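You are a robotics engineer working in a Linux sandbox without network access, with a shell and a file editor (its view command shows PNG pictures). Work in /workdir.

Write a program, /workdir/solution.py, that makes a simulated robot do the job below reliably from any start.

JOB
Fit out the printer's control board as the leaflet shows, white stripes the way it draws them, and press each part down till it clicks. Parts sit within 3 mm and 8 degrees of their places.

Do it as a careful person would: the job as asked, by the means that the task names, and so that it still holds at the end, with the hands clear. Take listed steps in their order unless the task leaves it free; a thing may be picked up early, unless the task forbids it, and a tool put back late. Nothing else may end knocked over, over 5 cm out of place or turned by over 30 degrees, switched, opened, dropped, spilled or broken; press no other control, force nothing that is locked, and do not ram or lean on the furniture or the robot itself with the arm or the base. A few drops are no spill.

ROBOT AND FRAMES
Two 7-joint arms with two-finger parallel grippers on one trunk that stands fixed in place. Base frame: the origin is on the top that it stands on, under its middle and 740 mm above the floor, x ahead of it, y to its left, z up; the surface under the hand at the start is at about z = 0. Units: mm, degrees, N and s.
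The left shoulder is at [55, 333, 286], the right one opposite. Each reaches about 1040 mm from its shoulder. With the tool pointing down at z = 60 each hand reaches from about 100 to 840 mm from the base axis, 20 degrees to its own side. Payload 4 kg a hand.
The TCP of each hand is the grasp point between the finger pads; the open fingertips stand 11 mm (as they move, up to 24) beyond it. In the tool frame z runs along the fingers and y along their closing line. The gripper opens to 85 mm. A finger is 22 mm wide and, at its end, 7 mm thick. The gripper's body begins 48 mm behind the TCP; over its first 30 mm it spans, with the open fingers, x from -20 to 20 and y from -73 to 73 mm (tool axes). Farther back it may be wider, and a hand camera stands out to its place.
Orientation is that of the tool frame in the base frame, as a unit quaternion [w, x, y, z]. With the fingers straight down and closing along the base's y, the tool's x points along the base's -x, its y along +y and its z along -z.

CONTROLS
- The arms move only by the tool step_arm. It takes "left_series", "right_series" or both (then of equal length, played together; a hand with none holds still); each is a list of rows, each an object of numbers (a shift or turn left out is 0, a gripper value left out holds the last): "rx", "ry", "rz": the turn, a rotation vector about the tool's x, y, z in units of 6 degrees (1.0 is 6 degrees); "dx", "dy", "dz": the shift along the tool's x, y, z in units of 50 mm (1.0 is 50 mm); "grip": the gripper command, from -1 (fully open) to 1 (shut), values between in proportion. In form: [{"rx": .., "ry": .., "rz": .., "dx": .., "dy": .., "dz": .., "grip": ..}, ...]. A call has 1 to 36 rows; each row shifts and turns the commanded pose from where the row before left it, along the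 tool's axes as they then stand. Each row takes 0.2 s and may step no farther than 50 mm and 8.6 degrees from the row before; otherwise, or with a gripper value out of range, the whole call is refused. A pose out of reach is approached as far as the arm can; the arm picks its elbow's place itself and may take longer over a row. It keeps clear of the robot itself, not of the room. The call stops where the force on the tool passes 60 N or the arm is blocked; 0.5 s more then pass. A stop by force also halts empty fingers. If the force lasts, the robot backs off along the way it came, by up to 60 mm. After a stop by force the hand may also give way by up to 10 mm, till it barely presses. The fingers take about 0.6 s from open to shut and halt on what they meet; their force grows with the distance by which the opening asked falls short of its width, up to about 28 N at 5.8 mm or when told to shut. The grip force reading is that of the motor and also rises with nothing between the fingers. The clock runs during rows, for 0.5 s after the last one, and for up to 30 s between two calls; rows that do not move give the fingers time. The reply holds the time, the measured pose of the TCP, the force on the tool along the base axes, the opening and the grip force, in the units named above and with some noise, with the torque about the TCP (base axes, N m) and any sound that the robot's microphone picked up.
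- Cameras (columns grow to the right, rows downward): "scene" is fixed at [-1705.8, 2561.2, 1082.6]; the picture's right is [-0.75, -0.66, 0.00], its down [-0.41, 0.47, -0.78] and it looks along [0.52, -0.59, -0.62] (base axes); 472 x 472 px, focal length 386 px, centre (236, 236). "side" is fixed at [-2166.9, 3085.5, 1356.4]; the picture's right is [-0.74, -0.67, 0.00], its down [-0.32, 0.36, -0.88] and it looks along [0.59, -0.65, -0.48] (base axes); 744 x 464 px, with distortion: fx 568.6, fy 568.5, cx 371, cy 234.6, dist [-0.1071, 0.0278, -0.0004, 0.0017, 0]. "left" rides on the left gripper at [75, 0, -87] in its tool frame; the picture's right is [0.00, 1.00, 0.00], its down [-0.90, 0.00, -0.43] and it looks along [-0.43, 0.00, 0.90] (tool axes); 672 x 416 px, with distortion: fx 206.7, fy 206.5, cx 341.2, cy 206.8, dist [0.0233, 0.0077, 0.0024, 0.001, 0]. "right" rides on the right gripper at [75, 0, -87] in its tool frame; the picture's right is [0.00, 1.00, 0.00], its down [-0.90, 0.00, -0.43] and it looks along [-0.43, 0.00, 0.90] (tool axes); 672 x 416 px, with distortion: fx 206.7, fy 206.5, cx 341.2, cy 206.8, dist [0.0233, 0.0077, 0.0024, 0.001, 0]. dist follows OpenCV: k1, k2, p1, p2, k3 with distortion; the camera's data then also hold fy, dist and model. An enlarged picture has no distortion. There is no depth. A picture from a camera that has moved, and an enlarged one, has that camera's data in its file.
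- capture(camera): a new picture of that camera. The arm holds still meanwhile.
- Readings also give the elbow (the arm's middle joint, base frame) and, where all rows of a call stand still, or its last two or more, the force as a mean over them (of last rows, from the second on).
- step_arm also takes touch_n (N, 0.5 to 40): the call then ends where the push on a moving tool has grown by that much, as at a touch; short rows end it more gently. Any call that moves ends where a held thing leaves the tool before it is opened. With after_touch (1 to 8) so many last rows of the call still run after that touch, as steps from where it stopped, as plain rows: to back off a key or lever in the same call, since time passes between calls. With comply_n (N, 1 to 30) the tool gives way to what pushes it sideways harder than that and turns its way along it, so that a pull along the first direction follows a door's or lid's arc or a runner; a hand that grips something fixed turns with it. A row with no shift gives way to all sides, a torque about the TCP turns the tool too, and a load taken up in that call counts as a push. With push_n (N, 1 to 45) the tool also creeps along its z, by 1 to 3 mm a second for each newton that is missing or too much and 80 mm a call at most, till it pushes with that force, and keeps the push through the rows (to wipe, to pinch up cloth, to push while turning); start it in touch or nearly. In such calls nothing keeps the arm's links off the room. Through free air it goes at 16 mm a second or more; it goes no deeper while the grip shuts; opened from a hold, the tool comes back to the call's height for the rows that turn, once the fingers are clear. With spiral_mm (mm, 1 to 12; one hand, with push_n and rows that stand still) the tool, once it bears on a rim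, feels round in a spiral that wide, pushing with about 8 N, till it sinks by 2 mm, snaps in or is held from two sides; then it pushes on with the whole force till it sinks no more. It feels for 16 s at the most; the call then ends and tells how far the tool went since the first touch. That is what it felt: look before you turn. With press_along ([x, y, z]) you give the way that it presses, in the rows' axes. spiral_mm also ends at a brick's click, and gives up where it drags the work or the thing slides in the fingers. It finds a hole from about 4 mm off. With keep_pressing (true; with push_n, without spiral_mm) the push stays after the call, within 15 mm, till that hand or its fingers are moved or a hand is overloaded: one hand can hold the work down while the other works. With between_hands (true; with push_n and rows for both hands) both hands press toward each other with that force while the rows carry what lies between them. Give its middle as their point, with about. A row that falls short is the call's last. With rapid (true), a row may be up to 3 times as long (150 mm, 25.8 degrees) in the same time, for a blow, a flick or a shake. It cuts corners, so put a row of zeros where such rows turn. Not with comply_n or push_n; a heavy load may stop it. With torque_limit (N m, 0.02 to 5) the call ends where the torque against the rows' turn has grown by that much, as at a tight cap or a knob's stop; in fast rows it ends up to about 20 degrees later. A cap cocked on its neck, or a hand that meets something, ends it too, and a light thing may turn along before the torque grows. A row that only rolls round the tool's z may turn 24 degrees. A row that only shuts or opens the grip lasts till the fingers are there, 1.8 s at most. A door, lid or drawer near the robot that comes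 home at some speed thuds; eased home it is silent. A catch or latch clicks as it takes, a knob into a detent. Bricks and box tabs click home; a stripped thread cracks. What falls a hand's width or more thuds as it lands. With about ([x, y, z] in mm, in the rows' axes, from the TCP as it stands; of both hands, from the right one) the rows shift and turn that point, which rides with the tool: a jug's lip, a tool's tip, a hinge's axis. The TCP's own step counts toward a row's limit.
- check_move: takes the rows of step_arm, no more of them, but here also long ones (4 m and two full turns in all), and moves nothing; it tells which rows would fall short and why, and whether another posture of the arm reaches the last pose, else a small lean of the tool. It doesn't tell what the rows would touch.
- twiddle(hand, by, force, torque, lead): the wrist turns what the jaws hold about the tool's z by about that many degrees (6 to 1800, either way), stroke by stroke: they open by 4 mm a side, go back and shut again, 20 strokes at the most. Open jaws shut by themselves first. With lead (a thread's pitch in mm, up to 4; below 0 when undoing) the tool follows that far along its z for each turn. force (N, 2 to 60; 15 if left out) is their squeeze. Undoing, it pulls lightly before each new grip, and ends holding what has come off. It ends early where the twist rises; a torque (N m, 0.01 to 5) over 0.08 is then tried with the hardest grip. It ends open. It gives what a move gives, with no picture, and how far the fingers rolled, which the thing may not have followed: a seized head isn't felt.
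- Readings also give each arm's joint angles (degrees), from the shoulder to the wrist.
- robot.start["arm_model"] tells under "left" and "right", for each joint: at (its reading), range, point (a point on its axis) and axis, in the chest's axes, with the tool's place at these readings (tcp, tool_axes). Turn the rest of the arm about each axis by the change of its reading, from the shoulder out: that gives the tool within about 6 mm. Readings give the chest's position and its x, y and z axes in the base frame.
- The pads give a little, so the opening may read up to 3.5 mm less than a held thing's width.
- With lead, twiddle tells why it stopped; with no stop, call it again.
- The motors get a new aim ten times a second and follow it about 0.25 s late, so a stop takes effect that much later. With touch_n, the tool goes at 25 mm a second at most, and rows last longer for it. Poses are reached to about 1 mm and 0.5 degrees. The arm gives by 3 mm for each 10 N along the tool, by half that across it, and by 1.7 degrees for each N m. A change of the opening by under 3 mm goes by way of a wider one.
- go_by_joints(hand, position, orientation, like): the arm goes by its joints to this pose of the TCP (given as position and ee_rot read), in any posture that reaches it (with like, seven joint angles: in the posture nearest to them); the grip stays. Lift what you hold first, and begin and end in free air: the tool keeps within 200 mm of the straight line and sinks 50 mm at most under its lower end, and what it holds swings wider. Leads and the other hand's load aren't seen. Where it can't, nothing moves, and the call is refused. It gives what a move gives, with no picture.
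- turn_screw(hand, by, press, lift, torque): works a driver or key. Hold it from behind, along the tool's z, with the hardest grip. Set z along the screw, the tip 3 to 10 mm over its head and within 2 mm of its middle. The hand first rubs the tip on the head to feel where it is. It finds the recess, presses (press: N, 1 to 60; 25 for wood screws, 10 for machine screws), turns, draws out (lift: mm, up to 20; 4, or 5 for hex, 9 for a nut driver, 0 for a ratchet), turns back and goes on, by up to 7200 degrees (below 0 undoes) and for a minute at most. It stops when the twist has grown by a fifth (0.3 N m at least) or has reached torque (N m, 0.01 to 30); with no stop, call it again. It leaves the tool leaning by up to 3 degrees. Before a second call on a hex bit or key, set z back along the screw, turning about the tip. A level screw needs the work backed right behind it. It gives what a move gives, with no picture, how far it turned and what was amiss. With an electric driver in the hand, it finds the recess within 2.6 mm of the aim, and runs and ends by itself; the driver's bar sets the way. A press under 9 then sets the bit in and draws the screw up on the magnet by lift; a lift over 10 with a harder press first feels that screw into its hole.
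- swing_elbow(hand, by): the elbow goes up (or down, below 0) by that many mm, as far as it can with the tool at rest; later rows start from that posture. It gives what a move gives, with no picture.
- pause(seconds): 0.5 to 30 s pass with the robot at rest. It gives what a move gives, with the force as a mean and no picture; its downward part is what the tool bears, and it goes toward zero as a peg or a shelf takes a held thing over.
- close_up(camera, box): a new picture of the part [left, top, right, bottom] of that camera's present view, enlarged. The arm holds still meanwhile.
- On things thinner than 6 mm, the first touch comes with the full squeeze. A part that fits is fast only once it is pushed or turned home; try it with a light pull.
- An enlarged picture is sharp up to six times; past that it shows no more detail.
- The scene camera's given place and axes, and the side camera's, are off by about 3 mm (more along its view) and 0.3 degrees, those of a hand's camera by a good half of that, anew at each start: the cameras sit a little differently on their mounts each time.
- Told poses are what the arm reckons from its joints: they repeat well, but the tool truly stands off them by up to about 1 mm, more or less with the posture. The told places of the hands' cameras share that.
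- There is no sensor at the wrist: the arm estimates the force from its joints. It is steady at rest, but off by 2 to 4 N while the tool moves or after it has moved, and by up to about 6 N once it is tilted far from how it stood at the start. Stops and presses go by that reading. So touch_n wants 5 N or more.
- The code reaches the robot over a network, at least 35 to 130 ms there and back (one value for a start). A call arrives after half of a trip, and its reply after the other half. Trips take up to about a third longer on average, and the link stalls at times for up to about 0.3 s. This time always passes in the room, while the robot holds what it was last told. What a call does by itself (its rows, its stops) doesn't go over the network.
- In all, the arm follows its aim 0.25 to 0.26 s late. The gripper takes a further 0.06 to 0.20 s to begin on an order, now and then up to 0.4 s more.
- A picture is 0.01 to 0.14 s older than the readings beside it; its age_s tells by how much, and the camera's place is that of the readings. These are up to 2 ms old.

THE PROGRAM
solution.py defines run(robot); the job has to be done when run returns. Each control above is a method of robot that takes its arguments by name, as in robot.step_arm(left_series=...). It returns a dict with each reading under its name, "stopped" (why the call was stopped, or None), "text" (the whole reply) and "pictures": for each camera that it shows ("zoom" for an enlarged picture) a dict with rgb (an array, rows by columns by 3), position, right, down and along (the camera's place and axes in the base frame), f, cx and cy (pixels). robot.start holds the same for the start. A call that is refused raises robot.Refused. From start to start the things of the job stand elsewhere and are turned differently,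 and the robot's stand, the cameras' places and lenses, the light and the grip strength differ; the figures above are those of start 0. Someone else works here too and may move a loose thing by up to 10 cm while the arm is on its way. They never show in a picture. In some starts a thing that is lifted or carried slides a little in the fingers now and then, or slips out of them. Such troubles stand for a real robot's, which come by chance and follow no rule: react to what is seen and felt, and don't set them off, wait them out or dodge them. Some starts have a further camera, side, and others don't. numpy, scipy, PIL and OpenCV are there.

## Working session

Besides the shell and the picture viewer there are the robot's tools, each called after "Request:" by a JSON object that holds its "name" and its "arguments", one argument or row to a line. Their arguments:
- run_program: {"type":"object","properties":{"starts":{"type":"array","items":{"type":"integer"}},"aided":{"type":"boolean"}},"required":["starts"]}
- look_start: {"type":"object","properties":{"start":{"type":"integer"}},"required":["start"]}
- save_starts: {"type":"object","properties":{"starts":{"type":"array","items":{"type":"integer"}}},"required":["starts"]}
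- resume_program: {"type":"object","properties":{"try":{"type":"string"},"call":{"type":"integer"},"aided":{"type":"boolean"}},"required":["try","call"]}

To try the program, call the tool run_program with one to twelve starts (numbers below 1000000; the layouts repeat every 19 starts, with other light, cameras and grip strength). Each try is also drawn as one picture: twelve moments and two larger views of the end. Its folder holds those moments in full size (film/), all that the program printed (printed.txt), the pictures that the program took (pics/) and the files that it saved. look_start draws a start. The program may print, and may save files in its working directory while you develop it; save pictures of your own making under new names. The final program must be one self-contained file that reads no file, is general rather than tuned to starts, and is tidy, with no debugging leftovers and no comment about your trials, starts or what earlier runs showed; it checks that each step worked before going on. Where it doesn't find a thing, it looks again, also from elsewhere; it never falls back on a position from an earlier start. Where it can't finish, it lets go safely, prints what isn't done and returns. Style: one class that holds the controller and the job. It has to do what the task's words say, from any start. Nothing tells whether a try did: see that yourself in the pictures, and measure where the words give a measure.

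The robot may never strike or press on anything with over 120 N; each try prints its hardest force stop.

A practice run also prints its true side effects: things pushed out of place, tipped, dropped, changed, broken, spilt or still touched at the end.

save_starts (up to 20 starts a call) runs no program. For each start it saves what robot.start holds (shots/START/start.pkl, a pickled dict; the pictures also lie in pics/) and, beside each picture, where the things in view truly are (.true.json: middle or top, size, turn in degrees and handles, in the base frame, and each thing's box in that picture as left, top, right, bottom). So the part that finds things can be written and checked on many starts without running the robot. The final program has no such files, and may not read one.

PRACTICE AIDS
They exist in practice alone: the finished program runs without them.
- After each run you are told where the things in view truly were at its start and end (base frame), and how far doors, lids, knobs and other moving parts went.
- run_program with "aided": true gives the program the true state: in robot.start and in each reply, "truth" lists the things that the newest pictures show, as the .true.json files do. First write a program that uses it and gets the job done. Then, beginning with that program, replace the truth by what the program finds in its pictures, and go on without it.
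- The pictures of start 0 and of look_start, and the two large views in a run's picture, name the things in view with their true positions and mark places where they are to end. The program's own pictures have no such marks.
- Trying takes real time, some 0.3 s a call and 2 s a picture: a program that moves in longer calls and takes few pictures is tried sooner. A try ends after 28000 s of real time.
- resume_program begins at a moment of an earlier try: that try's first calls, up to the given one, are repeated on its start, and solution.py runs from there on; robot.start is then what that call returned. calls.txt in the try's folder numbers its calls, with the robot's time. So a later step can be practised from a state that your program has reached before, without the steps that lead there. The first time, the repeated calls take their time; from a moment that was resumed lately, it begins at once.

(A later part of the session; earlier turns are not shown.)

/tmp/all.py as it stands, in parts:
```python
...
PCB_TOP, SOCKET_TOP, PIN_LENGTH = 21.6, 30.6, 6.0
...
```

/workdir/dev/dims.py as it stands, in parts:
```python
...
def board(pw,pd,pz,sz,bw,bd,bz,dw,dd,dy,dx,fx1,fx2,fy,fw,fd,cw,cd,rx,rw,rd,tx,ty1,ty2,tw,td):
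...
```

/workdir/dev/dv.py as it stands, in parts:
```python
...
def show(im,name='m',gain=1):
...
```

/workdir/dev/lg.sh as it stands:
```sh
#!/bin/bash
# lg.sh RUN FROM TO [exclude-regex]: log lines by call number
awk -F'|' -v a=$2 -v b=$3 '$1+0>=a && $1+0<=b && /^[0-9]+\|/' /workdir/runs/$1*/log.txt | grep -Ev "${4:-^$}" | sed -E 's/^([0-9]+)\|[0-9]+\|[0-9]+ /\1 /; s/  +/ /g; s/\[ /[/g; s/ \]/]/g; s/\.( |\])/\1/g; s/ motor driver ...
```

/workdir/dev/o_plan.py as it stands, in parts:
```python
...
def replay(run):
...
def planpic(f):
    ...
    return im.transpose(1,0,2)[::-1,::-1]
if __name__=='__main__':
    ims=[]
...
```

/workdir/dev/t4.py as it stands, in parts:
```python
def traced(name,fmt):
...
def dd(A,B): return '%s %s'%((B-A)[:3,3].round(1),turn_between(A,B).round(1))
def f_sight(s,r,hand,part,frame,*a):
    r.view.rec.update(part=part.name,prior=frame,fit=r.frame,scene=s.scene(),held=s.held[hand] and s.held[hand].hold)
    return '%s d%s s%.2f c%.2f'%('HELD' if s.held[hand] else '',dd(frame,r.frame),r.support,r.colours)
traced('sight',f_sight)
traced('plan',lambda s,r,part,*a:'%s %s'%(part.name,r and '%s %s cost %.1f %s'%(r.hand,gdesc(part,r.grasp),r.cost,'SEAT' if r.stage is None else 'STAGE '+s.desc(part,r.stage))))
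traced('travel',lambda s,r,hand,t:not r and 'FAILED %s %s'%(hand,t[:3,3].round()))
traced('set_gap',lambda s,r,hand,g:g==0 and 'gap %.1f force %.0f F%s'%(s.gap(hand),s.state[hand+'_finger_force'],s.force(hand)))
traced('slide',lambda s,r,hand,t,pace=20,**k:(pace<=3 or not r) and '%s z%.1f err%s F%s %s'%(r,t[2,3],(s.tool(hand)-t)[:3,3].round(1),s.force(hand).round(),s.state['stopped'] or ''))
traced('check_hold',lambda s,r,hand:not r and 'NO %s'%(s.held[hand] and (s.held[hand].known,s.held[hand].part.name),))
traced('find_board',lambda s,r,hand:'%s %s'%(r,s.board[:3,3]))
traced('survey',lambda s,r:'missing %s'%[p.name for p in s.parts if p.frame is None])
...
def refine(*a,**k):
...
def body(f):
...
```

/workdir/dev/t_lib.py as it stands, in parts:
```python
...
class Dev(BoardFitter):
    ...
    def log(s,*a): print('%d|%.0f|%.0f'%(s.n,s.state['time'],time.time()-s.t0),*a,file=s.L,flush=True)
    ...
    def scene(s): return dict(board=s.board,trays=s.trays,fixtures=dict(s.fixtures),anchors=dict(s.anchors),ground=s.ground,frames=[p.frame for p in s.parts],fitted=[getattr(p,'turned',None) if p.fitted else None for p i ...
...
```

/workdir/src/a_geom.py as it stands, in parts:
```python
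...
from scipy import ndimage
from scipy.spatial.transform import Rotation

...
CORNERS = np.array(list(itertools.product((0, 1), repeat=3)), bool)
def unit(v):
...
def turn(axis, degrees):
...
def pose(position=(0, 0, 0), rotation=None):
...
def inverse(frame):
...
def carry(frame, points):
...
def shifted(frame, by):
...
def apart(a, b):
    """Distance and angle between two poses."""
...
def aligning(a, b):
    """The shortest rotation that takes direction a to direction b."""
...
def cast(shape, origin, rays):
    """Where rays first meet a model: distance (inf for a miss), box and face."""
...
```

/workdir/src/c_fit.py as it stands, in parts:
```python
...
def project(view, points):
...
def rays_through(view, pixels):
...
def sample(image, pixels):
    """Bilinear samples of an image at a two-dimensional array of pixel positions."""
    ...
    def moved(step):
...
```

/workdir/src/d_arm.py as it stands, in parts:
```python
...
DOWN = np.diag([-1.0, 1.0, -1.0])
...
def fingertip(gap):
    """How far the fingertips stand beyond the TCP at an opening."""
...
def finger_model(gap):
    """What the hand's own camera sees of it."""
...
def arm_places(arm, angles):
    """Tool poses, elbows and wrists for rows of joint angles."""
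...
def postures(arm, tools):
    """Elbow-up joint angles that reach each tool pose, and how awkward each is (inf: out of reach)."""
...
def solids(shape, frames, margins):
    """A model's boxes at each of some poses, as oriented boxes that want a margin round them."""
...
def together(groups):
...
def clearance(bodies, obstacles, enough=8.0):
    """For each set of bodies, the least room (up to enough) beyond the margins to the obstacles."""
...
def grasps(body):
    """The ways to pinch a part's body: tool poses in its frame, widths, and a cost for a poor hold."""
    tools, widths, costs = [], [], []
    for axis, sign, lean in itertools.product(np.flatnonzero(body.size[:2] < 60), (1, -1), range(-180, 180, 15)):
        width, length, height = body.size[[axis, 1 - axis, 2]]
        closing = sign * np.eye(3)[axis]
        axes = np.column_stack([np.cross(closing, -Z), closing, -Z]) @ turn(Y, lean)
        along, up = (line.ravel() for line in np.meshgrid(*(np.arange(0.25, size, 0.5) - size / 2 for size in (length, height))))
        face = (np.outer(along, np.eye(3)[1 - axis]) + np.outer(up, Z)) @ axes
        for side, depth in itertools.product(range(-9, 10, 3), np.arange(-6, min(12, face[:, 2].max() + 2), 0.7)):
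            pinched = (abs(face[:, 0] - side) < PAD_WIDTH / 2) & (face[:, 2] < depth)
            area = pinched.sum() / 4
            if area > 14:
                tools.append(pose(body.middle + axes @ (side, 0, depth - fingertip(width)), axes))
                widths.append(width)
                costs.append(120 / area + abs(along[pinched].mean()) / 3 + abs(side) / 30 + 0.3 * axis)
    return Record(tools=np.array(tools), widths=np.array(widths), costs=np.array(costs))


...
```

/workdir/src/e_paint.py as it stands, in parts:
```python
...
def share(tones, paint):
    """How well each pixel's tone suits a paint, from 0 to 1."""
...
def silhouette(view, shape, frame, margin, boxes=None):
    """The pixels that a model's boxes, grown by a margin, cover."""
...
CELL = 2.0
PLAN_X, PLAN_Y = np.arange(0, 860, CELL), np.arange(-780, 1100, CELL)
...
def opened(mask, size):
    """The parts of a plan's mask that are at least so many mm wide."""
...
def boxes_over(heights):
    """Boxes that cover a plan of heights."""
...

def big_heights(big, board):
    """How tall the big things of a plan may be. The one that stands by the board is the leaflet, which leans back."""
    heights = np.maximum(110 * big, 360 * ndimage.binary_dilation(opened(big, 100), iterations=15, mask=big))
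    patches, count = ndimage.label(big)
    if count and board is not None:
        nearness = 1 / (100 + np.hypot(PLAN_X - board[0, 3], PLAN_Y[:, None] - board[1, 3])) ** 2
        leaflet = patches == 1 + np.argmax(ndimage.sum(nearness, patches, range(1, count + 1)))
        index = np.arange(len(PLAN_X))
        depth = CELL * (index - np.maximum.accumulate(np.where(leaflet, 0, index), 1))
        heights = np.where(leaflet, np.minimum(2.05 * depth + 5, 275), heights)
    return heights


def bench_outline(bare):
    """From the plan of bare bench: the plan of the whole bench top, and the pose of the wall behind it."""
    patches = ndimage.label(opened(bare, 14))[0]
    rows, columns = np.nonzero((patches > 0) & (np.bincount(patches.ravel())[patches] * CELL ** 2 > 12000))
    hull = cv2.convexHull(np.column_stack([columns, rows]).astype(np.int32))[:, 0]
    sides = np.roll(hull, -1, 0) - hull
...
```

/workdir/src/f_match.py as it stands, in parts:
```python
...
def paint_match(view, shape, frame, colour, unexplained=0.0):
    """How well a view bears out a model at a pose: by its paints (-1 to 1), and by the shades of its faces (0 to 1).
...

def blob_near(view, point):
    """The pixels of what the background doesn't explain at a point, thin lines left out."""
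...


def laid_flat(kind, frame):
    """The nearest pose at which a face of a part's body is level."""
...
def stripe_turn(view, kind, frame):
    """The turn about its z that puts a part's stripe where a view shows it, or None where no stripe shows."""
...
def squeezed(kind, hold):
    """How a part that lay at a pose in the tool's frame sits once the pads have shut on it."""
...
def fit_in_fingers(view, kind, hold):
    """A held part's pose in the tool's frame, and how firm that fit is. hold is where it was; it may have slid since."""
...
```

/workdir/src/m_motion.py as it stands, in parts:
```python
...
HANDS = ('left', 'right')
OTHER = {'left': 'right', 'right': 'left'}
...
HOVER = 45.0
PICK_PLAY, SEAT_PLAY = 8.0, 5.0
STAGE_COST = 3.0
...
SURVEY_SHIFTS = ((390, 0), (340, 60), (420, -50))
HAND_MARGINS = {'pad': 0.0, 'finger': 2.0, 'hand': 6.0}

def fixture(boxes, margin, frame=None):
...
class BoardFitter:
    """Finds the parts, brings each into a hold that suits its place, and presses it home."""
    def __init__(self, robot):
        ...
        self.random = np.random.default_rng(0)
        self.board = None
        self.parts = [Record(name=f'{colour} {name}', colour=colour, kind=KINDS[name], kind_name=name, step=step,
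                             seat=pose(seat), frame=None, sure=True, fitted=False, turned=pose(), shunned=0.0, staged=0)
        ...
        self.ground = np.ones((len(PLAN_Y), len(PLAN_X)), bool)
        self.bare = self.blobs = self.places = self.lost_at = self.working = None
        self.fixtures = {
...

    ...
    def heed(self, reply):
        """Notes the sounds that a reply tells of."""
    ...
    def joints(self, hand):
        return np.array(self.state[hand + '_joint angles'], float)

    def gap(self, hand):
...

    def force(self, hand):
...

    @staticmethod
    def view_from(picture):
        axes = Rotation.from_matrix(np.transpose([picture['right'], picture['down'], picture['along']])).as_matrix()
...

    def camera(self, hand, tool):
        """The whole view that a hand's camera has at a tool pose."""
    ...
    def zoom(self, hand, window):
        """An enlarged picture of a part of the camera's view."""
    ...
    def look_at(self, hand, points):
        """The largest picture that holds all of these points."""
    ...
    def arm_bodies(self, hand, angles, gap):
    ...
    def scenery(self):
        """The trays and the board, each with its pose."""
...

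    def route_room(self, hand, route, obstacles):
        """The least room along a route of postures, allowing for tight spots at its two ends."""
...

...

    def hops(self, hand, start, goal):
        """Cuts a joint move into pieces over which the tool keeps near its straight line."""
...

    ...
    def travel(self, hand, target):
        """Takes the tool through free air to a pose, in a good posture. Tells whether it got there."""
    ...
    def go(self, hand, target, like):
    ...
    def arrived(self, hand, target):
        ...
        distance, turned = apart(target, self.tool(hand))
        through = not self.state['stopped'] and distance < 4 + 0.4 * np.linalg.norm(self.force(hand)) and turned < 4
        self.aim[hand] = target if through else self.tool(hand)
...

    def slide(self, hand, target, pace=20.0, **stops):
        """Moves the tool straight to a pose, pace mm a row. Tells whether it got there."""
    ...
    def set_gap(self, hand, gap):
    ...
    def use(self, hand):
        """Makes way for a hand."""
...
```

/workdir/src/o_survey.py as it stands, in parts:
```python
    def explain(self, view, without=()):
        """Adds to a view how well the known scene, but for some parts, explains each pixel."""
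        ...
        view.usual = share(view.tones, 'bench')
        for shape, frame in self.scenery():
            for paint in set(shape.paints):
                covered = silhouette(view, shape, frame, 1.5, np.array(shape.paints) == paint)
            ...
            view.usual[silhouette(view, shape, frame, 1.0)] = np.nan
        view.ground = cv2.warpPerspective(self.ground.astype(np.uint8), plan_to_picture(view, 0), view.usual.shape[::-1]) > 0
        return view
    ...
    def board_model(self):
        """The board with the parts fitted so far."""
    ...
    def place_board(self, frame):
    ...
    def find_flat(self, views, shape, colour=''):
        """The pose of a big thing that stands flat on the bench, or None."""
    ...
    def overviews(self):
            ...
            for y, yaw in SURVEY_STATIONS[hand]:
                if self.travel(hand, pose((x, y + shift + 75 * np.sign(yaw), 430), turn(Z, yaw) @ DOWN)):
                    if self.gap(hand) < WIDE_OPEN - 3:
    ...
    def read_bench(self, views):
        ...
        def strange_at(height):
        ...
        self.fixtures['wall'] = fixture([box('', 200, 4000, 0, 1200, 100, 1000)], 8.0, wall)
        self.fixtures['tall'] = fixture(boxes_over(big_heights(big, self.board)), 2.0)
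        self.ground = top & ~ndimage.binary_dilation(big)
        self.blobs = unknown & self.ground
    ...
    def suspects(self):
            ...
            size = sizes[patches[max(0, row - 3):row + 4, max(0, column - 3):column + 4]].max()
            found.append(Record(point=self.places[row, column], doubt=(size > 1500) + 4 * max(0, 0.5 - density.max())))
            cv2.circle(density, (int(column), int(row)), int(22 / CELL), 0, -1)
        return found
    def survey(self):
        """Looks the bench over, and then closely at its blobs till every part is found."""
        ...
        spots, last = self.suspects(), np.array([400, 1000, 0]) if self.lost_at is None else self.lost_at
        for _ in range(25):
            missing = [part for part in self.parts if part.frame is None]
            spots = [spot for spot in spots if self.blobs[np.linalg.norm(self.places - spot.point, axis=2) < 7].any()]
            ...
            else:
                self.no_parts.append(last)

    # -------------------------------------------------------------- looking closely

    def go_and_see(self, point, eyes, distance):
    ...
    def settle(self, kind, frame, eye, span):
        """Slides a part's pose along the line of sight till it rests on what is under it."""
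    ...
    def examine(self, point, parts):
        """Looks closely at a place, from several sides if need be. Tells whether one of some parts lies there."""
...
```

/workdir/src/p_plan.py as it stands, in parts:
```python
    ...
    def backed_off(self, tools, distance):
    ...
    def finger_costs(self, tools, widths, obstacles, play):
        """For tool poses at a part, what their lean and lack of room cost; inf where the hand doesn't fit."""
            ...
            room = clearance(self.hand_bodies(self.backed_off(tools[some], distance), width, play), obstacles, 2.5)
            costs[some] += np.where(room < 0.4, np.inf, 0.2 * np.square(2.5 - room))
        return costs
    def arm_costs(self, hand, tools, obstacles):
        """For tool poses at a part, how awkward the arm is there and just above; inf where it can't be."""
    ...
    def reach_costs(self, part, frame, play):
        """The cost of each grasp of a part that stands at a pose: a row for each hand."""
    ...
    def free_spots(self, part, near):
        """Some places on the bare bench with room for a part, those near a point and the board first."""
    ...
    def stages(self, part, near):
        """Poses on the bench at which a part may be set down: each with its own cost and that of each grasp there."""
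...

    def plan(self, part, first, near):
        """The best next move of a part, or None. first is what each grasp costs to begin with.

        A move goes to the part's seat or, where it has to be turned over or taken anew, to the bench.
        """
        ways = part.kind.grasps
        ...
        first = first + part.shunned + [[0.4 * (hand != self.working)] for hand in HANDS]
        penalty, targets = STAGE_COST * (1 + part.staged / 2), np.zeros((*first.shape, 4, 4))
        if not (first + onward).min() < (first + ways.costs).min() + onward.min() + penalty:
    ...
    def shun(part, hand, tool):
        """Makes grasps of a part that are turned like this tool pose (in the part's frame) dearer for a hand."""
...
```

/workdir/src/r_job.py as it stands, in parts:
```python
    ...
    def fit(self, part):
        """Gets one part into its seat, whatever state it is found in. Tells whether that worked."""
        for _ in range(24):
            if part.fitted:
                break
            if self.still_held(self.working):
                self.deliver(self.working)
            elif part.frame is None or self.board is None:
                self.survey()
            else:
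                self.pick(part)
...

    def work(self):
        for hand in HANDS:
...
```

```bash
cd /workdir
python3 - <<'E'
s=open('src/a_geom.py').read()
s=s.replace("from scipy.spatial.transform","from scipy.sparse.csgraph import dijkstra\nfrom scipy.spatial.transform")
open('src/a_geom.py','w').write(s)

s=open('src/d_arm.py').read()
s=s.replace("costs.append(120 / area","costs.append(150 / area")
open('src/d_arm.py','w').write(s)
s=open('src/p_plan.py').read()
s=s.replace("0.2 * np.square(2.5 - room)","0.1 * np.square(2.5 - room)")
open('src/p_plan.py','w').write(s)

s=open('src/e_paint.py').read()
a=s.index("def big_heights"); b=s.index("def bench_outline")
s=s[:a]+'''def big_heights(big, lofty, board):
    """How tall the big things of a plan may be. The one that stands by the board is the leaflet, which leans back.

    lofty is what shows well above the bench: it adds things whose sides mirror the bench.
    """
    patches, count = ndimage.label(big)
    leaflet = np.zeros(big.shape, bool)
    if count and board is not None:
        nearness = 1 / (100 + np.hypot(PLAN_X - board[0, 3], PLAN_Y[:, None] - board[1, 3])) ** 2
        leaflet = patches == 1 + np.argmax(ndimage.sum(nearness, patches, range(1, count + 1)))
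    index, others = np.arange(len(PLAN_X)), big & ~leaflet
    depth = CELL * (index - np.maximum.accumulate(np.where(leaflet, 0, index), 1))
    lofty = opened(lofty, 30) & ndimage.maximum_filter(others, (int(260 / CELL), int(30 / CELL)))
    return np.maximum.reduce([np.minimum(2.05 * depth + 5, 275) * leaflet, 140 * ndimage.maximum_filter(others | lofty, 5),
                              360 * ndimage.binary_dilation(opened(others, 100), iterations=15, mask=others)])


'''+s[b:]
open('src/e_paint.py','w').write(s)

s=open('src/m_motion.py').read()
a=s.index("    def route_room"); b=s.index("    def hops")
s=s[:a]+'''    def room(self, hand, angles, obstacles):
        """The room that an arm and its load have in each of some postures."""
        bodies, load = self.arm_bodies(hand, angles, self.gap(hand)), self.held[hand]
        if load:
            bodies = together([bodies, solids(load.part.kind.solid, arm_places(self.arms[hand], angles)[0] @ load.hold, 2.0)])
        return clearance(bodies, obstacles, 14.0)

    def passable(self, hand, start, goal, obstacles):
        """Whether a joint move keeps clear of everything, allowing for tight spots at its two ends."""
        room = self.room(hand, np.linspace(start, goal, 2 + int(abs(goal - start) @ JOINT_SWEEPS / 1.5)), obstacles)
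        ramp = 0.7 * np.arange(len(room)) - 1.5
        return (room >= np.minimum(12.0, np.minimum(room[0] + ramp, room[-1] + ramp[::-1]))).all()

    def waypoints(self, hand, start, goal):
        """Postures through which a way round may lead: above and behind the straight one, and some at random."""
        arm, found = self.arms[hand], []
        for angles in np.linspace(start, goal, 5):
            tool = arm_places(arm, angles)[0][0]
            inward = unit((arm.shoulder - tool[:3, 3]) * (1, 1, 0))
            options, awkward = postures(arm, [
                pose(tool[:3, 3] + lift * Z + pull * inward, rotation) for lift in (30, 70, 140, 220, 320) for pull in (-80, 0, 80, 180)
                for rotation in (tool[:3, :3], aligning(tool[:3, 2], -Z) @ tool[:3, :3])])
            distance = np.where(np.isfinite(awkward), abs(options - angles).sum(2), np.inf)
            found += list(options[np.arange(len(options)), distance.argmin(1)][np.isfinite(distance.min(1))])
        scatter = np.linspace(start, goal, 150) + self.random.normal(size=(150, 7)) * (25, 25, 12, 25, 30, 30, 50)
        return np.vstack([*found, scatter.clip(arm.limits[:, 0] + 10, arm.limits[:, 1] - 10)])

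    def find_route(self, hand, goal):
        """Postures that lead clear of everything from the present one to goal, or None."""
        start, obstacles = self.joints(hand), self.obstacles(idle=OTHER[hand])
        if self.passable(hand, start, goal, obstacles):
            return [start, goal]
        nodes = self.waypoints(hand, start, goal)
        room = self.room(hand, nodes, obstacles)
        nodes, tight = np.vstack([start, goal, nodes[room > 8]]), np.append([0, 0], 14 - room[room > 8])
        lengths = abs(nodes[:, None] - nodes) @ JOINT_SWEEPS + 12 + 3 * (tight[:, None] + tight)
        checked = set()
        while len(checked) < 400:
            before = dijkstra(lengths, indices=1, return_predecessors=True)[1]
            if before[0] < 0:
                break
            route = [0]
            while route[-1] != 1:
                route.append(before[route[-1]])
            for a, b in [leg for leg in zip(route, route[1:]) if leg not in checked]:
                checked.add((a, b))
                if not self.passable(hand, nodes[a], nodes[b], obstacles):
                    lengths[a, b] = lengths[b, a] = 0
                    for near, far in ((a, b), (b, a)):
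                        lengths[near] += 20 * (lengths[near] > 0) * (abs(nodes - nodes[far]) @ JOINT_SWEEPS < 25)
                        lengths[:, near] = lengths[near]
                    break
            else:
                return list(nodes[route])
        return None

'''+s[b:]
s=s.replace("HAND_MARGINS =","JOINT_SWEEPS = np.array([1, 1, 0.7, 0.7, 0.4, 0.5, 0.2])\nHAND_MARGINS =")
s=s.replace("distance < 4 + 0.4 * np.linalg.norm(self.force(hand)) and turned < 4","distance < 4 + np.linalg.norm(self.force(hand)) and turned < 8")
s=s.replace("        self.bare = self.blobs","        self.litter = ~self.ground\n        self.bare = self.blobs")
open('src/m_motion.py','w').write(s)

s=open('src/o_survey.py').read()
a=s.index("        for shape, frame in self.scenery():\n            for paint in set"); b=s.index("        view.ground = ")
s=s[:a]+'''        for shape, frame in self.trays + ([] if self.board is None else [(self.board_model(), self.board)]):
            for paint in set(shape.paints):
                covered = silhouette(view, shape, frame, 1.5, np.array(shape.paints) == paint)
                view.usual = np.maximum(view.usual, covered * share(view.tones, paint))
        view.occluders = [(finger_model(view.gap), view.tool)]
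        view.occluders += [(self.fixtures[name].shape, pose()) for name in ('columns', 'mast')]
        others, load = [part for part in self.parts if part.frame is not None and part not in without], self.held[view.hand]
        view.occluders += [(part.kind.solid, part.frame) for part in others if not part.fitted]
        if load and load.part not in without:
            view.occluders.append((load.part.kind.solid, view.tool @ load.hold))
        for shape, frame in view.occluders:
            view.usual[silhouette(view, shape, frame, 1.0)] = np.nan
        view.occluders += [(part.kind.solid, part.frame) for part in others if part.fitted]
'''+s[b:]
s=s.replace("if self.travel(hand, pose((x, y + shift + 75 * np.sign(yaw), 430), turn(Z, yaw) @ DOWN)):","if any(self.travel(hand, pose((x, y + shift + 75 * np.sign(yaw), z), turn(Z, yaw) @ DOWN)) for z in (430, 380, 320)):")
s=s.replace("        self.fixtures['tall'] = fixture(boxes_over(big_heights(big, self.board)), 2.0)\n        self.ground = top & ~ndimage.binary_dilation(big)",
"        heights = big_heights(big, (strange_at(90) > 0.45) & top, self.board)\n        self.fixtures['tall'] = fixture(boxes_over(heights), 2.0)\n        self.ground = top & ~ndimage.binary_dilation(heights > 0)")
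s=s.replace("doubt=(size > 1500) + 4 * max(0, 0.5 - density.max())))","doubt=(size > 1500) + 4 * max(0, 0.5 - density.max())\n                                + 1.5 * self.litter[row, column]))")
s=s.replace("        for _ in range(25):\n            missing","        for _ in range(8 + 2 * sum(part.frame is None for part in self.parts)):\n            missing")
s=s.replace('''                self.no_parts.append(last)
''','''                self.no_parts.append(last)
        if all(part.frame is not None for part in self.parts):
            self.litter = ndimage.maximum_filter(self.blobs & (self.places[..., 2] < PCB_TOP), 5)
''')
open('src/o_survey.py','w').write(s)
E
cat > src/q_hands.py <<'E'
    # -------------------------------------------------------------- checking from close by

    def view_of(self, hand, part, frame):
        """A close picture of where a part should be."""
        looks = part.kind.looks
        return self.explain(self.look_at(hand, carry(frame, looks.middle + (looks.size + 14) * (CORNERS - 0.5))), [part])

    def sight(self, hand, part, frame, reach=2.5):
        """Fits the pose of a part that lies within reach of a pose to a new picture. Gives the pose and how firm the fit is."""
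        kind, view = part.kind, self.view_of(hand, part, frame)
        occluders, level = view.occluders + self.scenery(), laid_flat(kind, frame)

        def fitted(start, freedom):
            start = self.settle(kind, start, view.pose[:3, 3], 4)
            result = refine([view], kind.looks, start, freedom, np.geomspace(reach, 0.4, 5), occluders)[0]
            return Record(frame=result, firm=firmness(view, kind.looks, result, occluders),
                          colours=paint_match(view, kind.looks, result, part.colour)[0])

        answers = [fitted(level, (2, 2, 0.3, 0.2, 0.2, 5))] if apart(frame, level)[1] < 10 else []
        if not answers or answers[0].firm < 0.8:
            answers.append(fitted(frame, (2, 2, 0.5, 5, 5, 5)))
        return max(answers, key=lambda one: one.firm + 0.12 * (one is answers[0]))

    def look_again(self, part):
        """Forgets where a part lay, and looks for it at that place."""
        self.lost_at, part.frame = carry(part.frame, part.kind.looks.middle), None
        self.examine(self.lost_at, [part])

    def still_held(self, hand):
        """Tells whether the fingers still hold something, and takes the part for lost if they don't."""
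        load = self.held[hand]
        if load and self.gap(hand) < 0.3 * load.gap:
            self.lost_at, self.held[hand] = carry(self.tool(hand) @ load.hold, load.part.kind.looks.middle) * (1, 1, 0) + 8 * Z, None
        return self.held[hand] is not None

    def check_hold(self, hand):
        """Sees how the held part sits in the fingers. Tells whether it is the part and the hold that were reckoned with."""
        if not self.still_held(hand):
            return False
        load = self.held[hand]
        part, kind, before = load.part, load.part.kind, load.hold
        view = self.view_of(hand, part, self.tool(hand) @ before)
        hold, load.firm = fit_in_fingers(view, kind, load.taken)
        load.known = load.firm > 0.35
        if not load.known:
            return False
        shown = max((other for other in self.parts if other.kind is kind and not other.fitted),
                    key=lambda other: own_colour(view, kind.looks, view.tool @ hold, other.colour) + 0.25 * (other is part))
        if shown is not part:
            part.frame, shown.frame, load.part = shown.frame, None, shown
        stripe = stripe_turn(view, kind, view.tool @ hold) if 'white' in kind.looks.paints else pose()
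        load.hold, load.stripe_seen = hold if stripe is None else hold @ stripe, stripe is not None
        if apart(load.taken, load.hold)[0] > 1 or apart(load.taken, load.hold)[1] > 1:
            load.taken = load.hold
        distance, turned = apart(before, load.hold)
        return shown is part and distance < 4 and turned < 8

    def check_board(self, hand, point, size):
        """Fits the board's pose to a picture of the patch round a point. Tells whether the board is still there."""
        fitted = [part for part in self.parts if part.fitted]
        view = self.explain(self.look_at(hand, point + size * (CORNERS - 0.5) * (1, 1, 0)), fitted)
        frame, support = refine([view], self.board_model(), self.board, (2, 2, 0.5, 0.1, 0.1, 0.7), (3, 2, 1.5, 1, 0.6), view.occluders)
        if support > 0.45:
            self.place_board(pose(frame[:3, 3], aligning(frame[:3, 2], Z) @ frame[:3, :3]))
        return support > 0.45

    def find_board(self, hand):
        """Looks for the board from higher up, after it has been moved."""
        for _ in range(2):
            self.slide(hand, self.backed_off(self.aim[hand], 70))
            column, row = project(self.camera(hand, self.tool(hand)), self.board[:3, 3]).clip((210, 130), (462, 286))
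            view = self.explain(self.zoom(hand, (column - 210, row - 130, column + 210, row + 130)))
            frame = self.find_flat([view], self.board_model())
            if frame is not None:
                self.place_board(frame)
                return True
        return False

    # -------------------------------------------------------------- picking up and setting down

    def pick(self, part):
        """Takes a part up in a hold that leads on to its seat."""
        move = self.plan(part, self.reach_costs(part, part.frame, PICK_PLAY), part.frame[:3, 3])
        if move is None:
            self.look_again(part)
            return
        hand, grasp, width = move.hand, part.kind.grasps.tools[move.grasp], part.kind.grasps.widths[move.grasp]
        planned, hover = part.frame, self.backed_off(part.frame @ grasp, HOVER)
        self.use(hand)
        self.set_gap(hand, width + PICK_PLAY)
        if not self.travel(hand, hover):
            self.shun(part, hand, grasp)
            return
        for distance, pace, reach in ((18, 10, 2.5), (0, 3, 1.2)):
            seen = self.sight(hand, part, part.frame, reach)
            gone = seen.firm < 0.4 or seen.firm + seen.colours < 0.75
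            part.frame = part.frame if gone else seen.frame
            off, turned = apart(planned, part.frame)
            if gone or off > 4 or turned > 8:
                self.slide(hand, hover)
                if gone:
                    self.look_again(part)
                return
            target = self.backed_off(part.frame @ grasp, distance)
            if not self.slide(hand, target, pace, touch_n=8):
                break
        if apart(part.frame @ grasp, self.tool(hand))[0] < 2.5 and self.take(hand, part, width):
            return
        self.slide(hand, self.backed_off(self.aim[hand], HOVER), 10)
        self.shun(part, hand, grasp)
        self.look_again(part)

    def take(self, hand, part, width):
        """Shuts the fingers on a part and lifts it. Tells whether they met it."""
        self.set_gap(hand, 0)
        if not -4.5 < self.gap(hand) - width < 2.5:
            self.set_gap(hand, width + PICK_PLAY)
            return False
        hold = squeezed(part.kind, inverse(self.tool(hand)) @ part.frame)
        self.held[hand] = Record(part=part, hold=hold, taken=hold, width=width, gap=self.gap(hand), origin=part.frame,
                                 known=True, firm=1.0, stripe_seen=False, misses=0)
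        part.frame = None
        if self.slide(hand, shifted(self.aim[hand], 8 * Z), 4):
            self.slide(hand, self.backed_off(self.aim[hand], HOVER - 8), 10)
        self.check_hold(hand)
        return True

    def let_go(self, hand, play):
        """Takes the push off a part that has been set down, opens the fingers and draws them out."""
        load, here = self.held[hand], self.tool(hand)
        load.part.frame = here @ load.hold
        self.slide(hand, shifted(here, (self.aim[hand][:3, 3] - here[:3, 3]).clip(-0.8, 0.8)), 2)
        self.set_gap(hand, load.width + play)
        self.held[hand] = None
        self.slide(hand, self.backed_off(self.aim[hand], 12), 4)
        self.slide(hand, self.backed_off(self.aim[hand], HOVER - 12), 12)

    def set_down(self, hand, frame):
        """Sets the held part down on the bench at a pose, and sees how it has come to rest."""
        load = self.held[hand]
        part, known = load.part, load.known
        if not self.travel(hand, self.backed_off(frame @ inverse(load.hold), HOVER)):
            self.shun(part, hand, inverse(load.hold))
            load.misses += 1
            return
        if known and not self.check_hold(hand):
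            return
        target = frame @ inverse(load.hold)
        if self.slide(hand, shifted(target, (6 if known else 25) * Z), 10):
            self.slide(hand, shifted(target, -(1.5 if known else 15) * Z), 1.5, touch_n=6)
        if self.still_held(hand):
            self.let_go(hand, PICK_PLAY)
            seen = self.sight(hand, part, frame)
            part.frame, part.staged = seen.frame, part.staged + 1
            if seen.firm < 0.6 or not known:
                self.look_again(part)

    # -------------------------------------------------------------- fitting

    def deliver(self, hand):
        """Brings the held part to its seat or, where this hold doesn't serve, to the bench."""
        load, here = self.held[hand], self.tool(hand)[:3, 3]
        part, tools, held = load.part, load.part.kind.grasps.tools, inverse(load.hold)
        unlike = np.linalg.norm(tools[:, :3, 3] - held[:3, 3], axis=1) + 25 * np.linalg.norm(tools[:, :3, :3] - held[:3, :3], axis=(1, 2))
        unlike -= unlike.min()
        first = np.where(np.outer([one == hand for one in HANDS], unlike < 2), unlike, np.inf)
        move = self.plan(part, first, here, seat=load.misses < 2) if load.known and load.misses < 5 else None
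        if move is None:
            spots = self.free_spots(part, here)
            spot = spots[load.misses % len(spots)]
            rest = laid_flat(part.kind, load.origin)
            self.set_down(hand, shifted(rest, spot - (*rest[:2, 3], carry(rest, part.kind.solid.corners)[:, 2].min())))
        elif move.stage is not None:
            self.set_down(hand, move.stage)
        else:
            self.insert(hand, move.turned)

    def insert(self, hand, turned):
        """Lines the held part up over its seat by sight, presses it down till it clicks, and lets it go."""
        load = self.held[hand]
        part, entry = load.part, load.part.kind.entry

        def over_seat(height):
            return shifted(self.board @ part.seat @ turned @ inverse(load.hold), height * Z)

        hover = self.backed_off(over_seat(entry + 6), HOVER - 10)
        if not self.travel(hand, hover):
            load.misses += 1
            return
        if not self.check_board(hand, self.board[:3, 3] + PCB_TOP * Z, 200):
            load.misses += not self.find_board(hand)
            return
        if not self.check_hold(hand):
            return
        clicked, height = False, math.inf
        if (load.stripe_seen and self.slide(hand, over_seat(entry + 5), 10, touch_n=10) and self.check_hold(hand)
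                and self.check_board(hand, carry(self.board, part.seat[:3, 3]), 110 + 0.5 * part.kind.body.size[0])):
            self.slide(hand, over_seat(entry + 2), 2)
            clicked = self.press_in(hand, over_seat(0), entry)
            height = self.tool(hand)[2, 3] - over_seat(0)[2, 3]
        if not self.still_held(hand):
            return
        if clicked or height < entry - 1.5:
            self.let_go(hand, SEAT_PLAY)
            part.turned = turned
            self.check_seat(hand, part, clicked)
        else:
            load.misses += 1
            if self.slide(hand, over_seat(entry + 5), 4):
                self.slide(hand, hover)

    def press_in(self, hand, seated, entry):
        """Presses the held part down, and feels round for the way in if it doesn't go. Tells whether it clicked."""
        self.sounds.clear()
        for depth in (entry - 7, min(entry - 11, -4), -8):
            if not self.slide(hand, shifted(seated, depth * Z), 2) or 'snap' in self.sounds or self.force(hand)[2] > 14:
                break
        if 'snap' not in self.sounds and self.still_held(hand):
            self.slide(hand, self.tool(hand), 4)
            self.state = self.heed(self.robot.step_arm(
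                **{hand + '_series': [{'dz': 0.0}] * 3}, push_n=22, spiral_mm=2.5, press_along=(-self.tool(hand)[2, :3]).tolist()))
            self.aim[hand] = self.tool(hand)
        return self.sounds[-1:] == ['snap']

    def press_home(self, hand, part):
        """Presses a part that stands loose in its seat down with the shut fingertips. Tells whether it clicked."""
        top = carry(part.frame, part.kind.solid.high[:, 2].max() * Z)
        tools = np.array([pose(top - rotation[:, 2] * fingertip(0) + 7 * Z, rotation) for yaw in range(0, 360, 90) for lean in (0, -15, 15)
                          for rotation in [self.board[:3, :3] @ turn(Z, yaw) @ DOWN @ turn(Y, lean)]])
        obstacles = self.obstacles(without=[part])
        costs = (self.finger_costs(tools, np.zeros(len(tools)), obstacles, 0) * 10 + self.arm_costs(hand, tools, obstacles)
                 + [apart(tool, self.tool(hand))[1] / 180 for tool in tools])
        tool = tools[costs.argmin()]
        self.set_gap(hand, 0)
        if not np.isfinite(costs.min()) or not self.travel(hand, self.backed_off(tool, HOVER - 10)):
            return False
        self.sounds.clear()
        self.slide(hand, tool, 10, touch_n=10)
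        for depth in (14, 18, 22, 26):
            if not self.slide(hand, shifted(tool, -depth * Z), 2) or 'snap' in self.sounds or self.force(hand)[2] > 30:
                break
        self.slide(hand, tool, 4)
        self.slide(hand, self.backed_off(tool, HOVER - 10))
        return self.sounds[-1:] == ['snap']

    def check_seat(self, hand, part, clicked):
        """Sees whether a part that has been let go sits in its place, and presses it home if it hasn't clicked."""
        seat, looks = self.board @ part.seat @ part.turned, part.kind.looks
        clicked = clicked and self.sounds[-1:] != ['pop']
        view = self.view_of(hand, part, seat)
        occluders = view.occluders + self.scenery()
        frames = [refine([view], looks, shifted(seat, height * Z), (1, 1, 1, 2, 2, 2), (1.5, 1, 0.6, 0.4), occluders)[0]
                  for height in (0, 2, 4)[:1 if clicked else 3]]
        part.frame = max(frames, key=lambda frame: firmness(view, looks, frame, occluders))
        offset, firm = part.frame[:3, 3] - seat[:3, 3], firmness(view, looks, part.frame, occluders)
        in_place = np.linalg.norm(offset[:2]) < 2 and apart(seat, part.frame)[1] < 7 and firm > (0.25 if clicked else 0.5)
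        if in_place and (clicked or self.press_home(hand, part)):
            part.fitted, part.frame = True, seat
        elif firm < 0.5:
            self.look_again(part)

E
python3 - <<'E'
s=open('src/p_plan.py').read()
s=s.replace("def plan(self, part, first, near):","def plan(self, part, first, near, seat=True):")
s=s.replace('''        A move goes to the part's seat or, where it has to be turned over or taken anew, to the bench.
''','''        A move goes to the part's seat, if seat allows it, or to the bench, where the part is turned over or taken anew.
''')
a=s.index("        penalty, targets = "); b=s.index("    @staticmethod\n    def shun")
s=s[:a]+'''        penalty, now = STAGE_COST * (1 + part.staged / 2), onward + (0 if seat else np.inf)
        targets = np.zeros((*first.shape, 4, 4))
        if not (first + now).min() < (first + ways.costs).min() + onward.min() + penalty:
            for stage in 3 * self.stages(part, near):
                worth = (stage.costs + onward[:, stage.grasps]).min((1, 2)) + stage.own + penalty
                total = stage.costs + worth[:, None, None] + ways.costs[stage.grasps]
                rows, columns = np.nonzero(total.min(0) < now[:, stage.grasps])
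                now[rows, stage.grasps[columns]] = total.min(0)[rows, columns]
                targets[rows, stage.grasps[columns]] = stage.frames[total.argmin(0)[rows, columns]]
                onward = np.minimum(onward, now)
        row, grasp = np.unravel_index((first + now).argmin(), first.shape)
        move = Record(hand=HANDS[row], grasp=grasp, cost=(first + now)[row, grasp],
                      stage=targets[row, grasp] if targets[row, grasp].any() else None,
                      turned=part.kind.turns[seated[:, row, grasp].argmin()])
        return move if np.isfinite(move.cost) else None

'''+s[b:]
open('src/p_plan.py','w').write(s)
s=open('src/f_match.py').read()
s=s.replace('''def blob_near(''','''def own_colour(view, shape, frame, colour):
    """How well a colour suits the faces of a model that bear the part's own, from 0 to 1; 0 where few of them show."""
    outline = project(view, carry(frame, shape.corners))
    grid = np.stack(np.meshgrid(*np.linspace(outline.min(0), outline.max(0), 60).T), -1)
    distance, which, _ = cast(shape, carry(inverse(frame), view.pose[:3, 3]), rays_through(view, grid).reshape(-1, 3) @ frame[:3, :3])
    own = np.isfinite(distance) & (np.array(shape.paints)[which] == 'own')
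    return float(share(sample(view.tones, grid).reshape(-1, 3)[own], colour).mean()) if own.sum() > 400 else 0.0


def blob_near(''')
open('src/f_match.py','w').write(s)
s=open('src/r_job.py').read()
s=s.replace('''        for _ in range(24):
            if part.fitted:
                break
''','''        surveys = self.surveys
        for _ in range(30):
            if part.fitted or self.surveys > surveys + 3 and part.frame is None and not self.held[self.working]:
                break
''').replace('''                self.survey()
            else:''','''                self.find(part)
            else:''').replace('''    def work(self):''','''    def find(self, part):
        """Looks for a part where it was dropped, and else over the whole bench."""
        dropped, self.dropped = self.dropped, False
        if dropped:
            self.set_gap(self.working, 40)
        if not (dropped and self.examine(self.lost_at, [part])):
            self.survey()

    def work(self):''')
open('src/r_job.py','w').write(s)
s=open('src/q_hands.py').read()
s=s.replace('''            self.lost_at, self.held[hand] = carry(self.tool(hand) @ load.hold, load.part.kind.looks.middle) * (1, 1, 0) + 8 * Z, None
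''','''            x, y, _ = carry(self.tool(hand) @ load.hold, load.part.kind.looks.middle)
            self.lost_at = min(self.places[::2, ::2].reshape(-1, 3), key=lambda place: abs(place[0] - x) + abs(place[1] - y))
            self.held[hand], self.dropped = None, True
''').replace("min(self.places[::2, ::2].reshape(-1, 3), key=lambda place: abs(place[0] - x) + abs(place[1] - y))","self.places[abs(PLAN_Y - y).argmin(), abs(PLAN_X - x).argmin()]")
open('src/q_hands.py','w').write(s)
s=open('src/m_motion.py').read()
s=s.replace("        self.board = None\n","        self.board, self.dropped = None, False\n")
open('src/m_motion.py','w').write(s)

s=open('dev/t4.py').read()
a=s.index("def f_sight"); b=s.index("traced('plan'")
s=s[:a]+'''def _vo(s,hand,part,frame):
    v=BoardFitter.view_of(s,hand,part,frame); v.rec.update(part=part.name,prior=frame,fit=frame,scene=s.scene(),held=s.held[hand] and s.held[hand].taken); return v
Dev.view_of=_vo
def f_sight(s,r,hand,part,frame,*a):
    s.out[-1]['fit']=r.frame; return 'd%s f%.2f c%.2f'%(dd(frame,r.frame),r.firm,r.colours)
traced('sight',f_sight)
def _ch(s,hand):
    L=s.held[hand]; b=L and L.taken; r=BoardFitter.check_hold(s,hand)
    if s.held[hand]: s.out[-1]['fit']=s.tool(hand)@L.hold; s.log('hold',r,dd(b,L.hold),'f%.2f'%L.firm,'' if L.stripe_seen else 'nostripe',L.part.name if not r else '')
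    return r
Dev.check_hold=_ch
traced('press_in',lambda s,r,hand,seated,e:'%s at %s %s'%(r,(s.tool(hand)-seated)[:3,3].round(1),[l[:200] for l in s.state['text'].split('\\n') if 'spiral' in l or 'felt' in l]))
traced('press_home',lambda s,r,*a:str(r))
def _cs(s,hand,part,clicked):
    n=len(s.out); BoardFitter.check_seat(s,hand,part,clicked); seat=s.board@part.seat@part.turned; F=LAST['r'][0]; s.out[n]['fit']=F
    s.log('seat',clicked,part.fitted,dd(seat,F),'f%.2f'%LAST['f'])
Dev.check_seat=_cs
_firm=firmness
def firmness(*a):
    LAST['f']=r=_firm(*a); return r
'''+s[b:]
s=s.replace("traced('check_hold',lambda s,r,hand:not r and 'NO %s'%(s.held[hand] and (s.held[hand].known,s.held[hand].part.name),))\n","")
s=s.replace("lambda s,r,part,*a:'%s %s'%(part.name,r and","lambda s,r,part,*a,**k:'%s %s'%(part.name,r and")
s=s.replace("'FAILED %s %s'%(hand,t[:3,3].round())","'FAILED %s %s z%s x%s from %s'%(hand,t[:3,3].round(),t[:3,2].round(2),t[:3,0].round(2),s.joints(hand).round())")
open('dev/t4.py','w').write(s)
E
dev/build.sh t_lib.py t4.py; cat > /tmp/d.py <<'E'
exec(open('/workdir/dev/o_plan.py').read().split("if __name__")[0])
ims=[]
for run in ('018_start49','018_start56','016_start39'):
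    d,f,V=replay(run); ims.append(planpic(f)[40:330]); print(len(f.fixtures['tall'].shape.paints))
    if run=='018_start49':
        f.state=dict(f.state); arm=f.arms['left']
        def put(hand,T):
            o,a=postures(f.arms[hand],T); f.state[hand+'_joint angles']=o[0,a[0].argmin()]; return o[0,a[0].argmin()]
        put('right',pose((60,-620,330),DOWN)); g=put('left',pose((60,620,330),DOWN))
        for T in (pose((371,-244,56),turn(Z,-30)@DOWN@turn(Y,50)),pose((300,-400,80),DOWN),pose((150,-150,60),DOWN@turn(Y,-30))):
            put('left',T); t0=time.time(); r=f.find_route('left',g); print(r and len(r),time.time()-t0, r and [arm_places(arm,a)[0][0,:3,3].round() for a in r])
show(np.vstack(ims))
E
OMP_NUM_THREADS=1 python3 /tmp/d.py
```

```text
BUILT
232
3 0.1434473991394043 [array([ 293., -141.,   56.]), array([465., 410., 403.]), array([ 60., 620., 330.])]
3 0.7225236892700195 [array([ 287., -361.,   80.]), array([ 311., -267.,  419.]), array([ 60., 620., 330.])]
2 0.007046937942504883 [array([ 150., -150.,   60.]), array([ 60., 620., 330.])]
241
250
```

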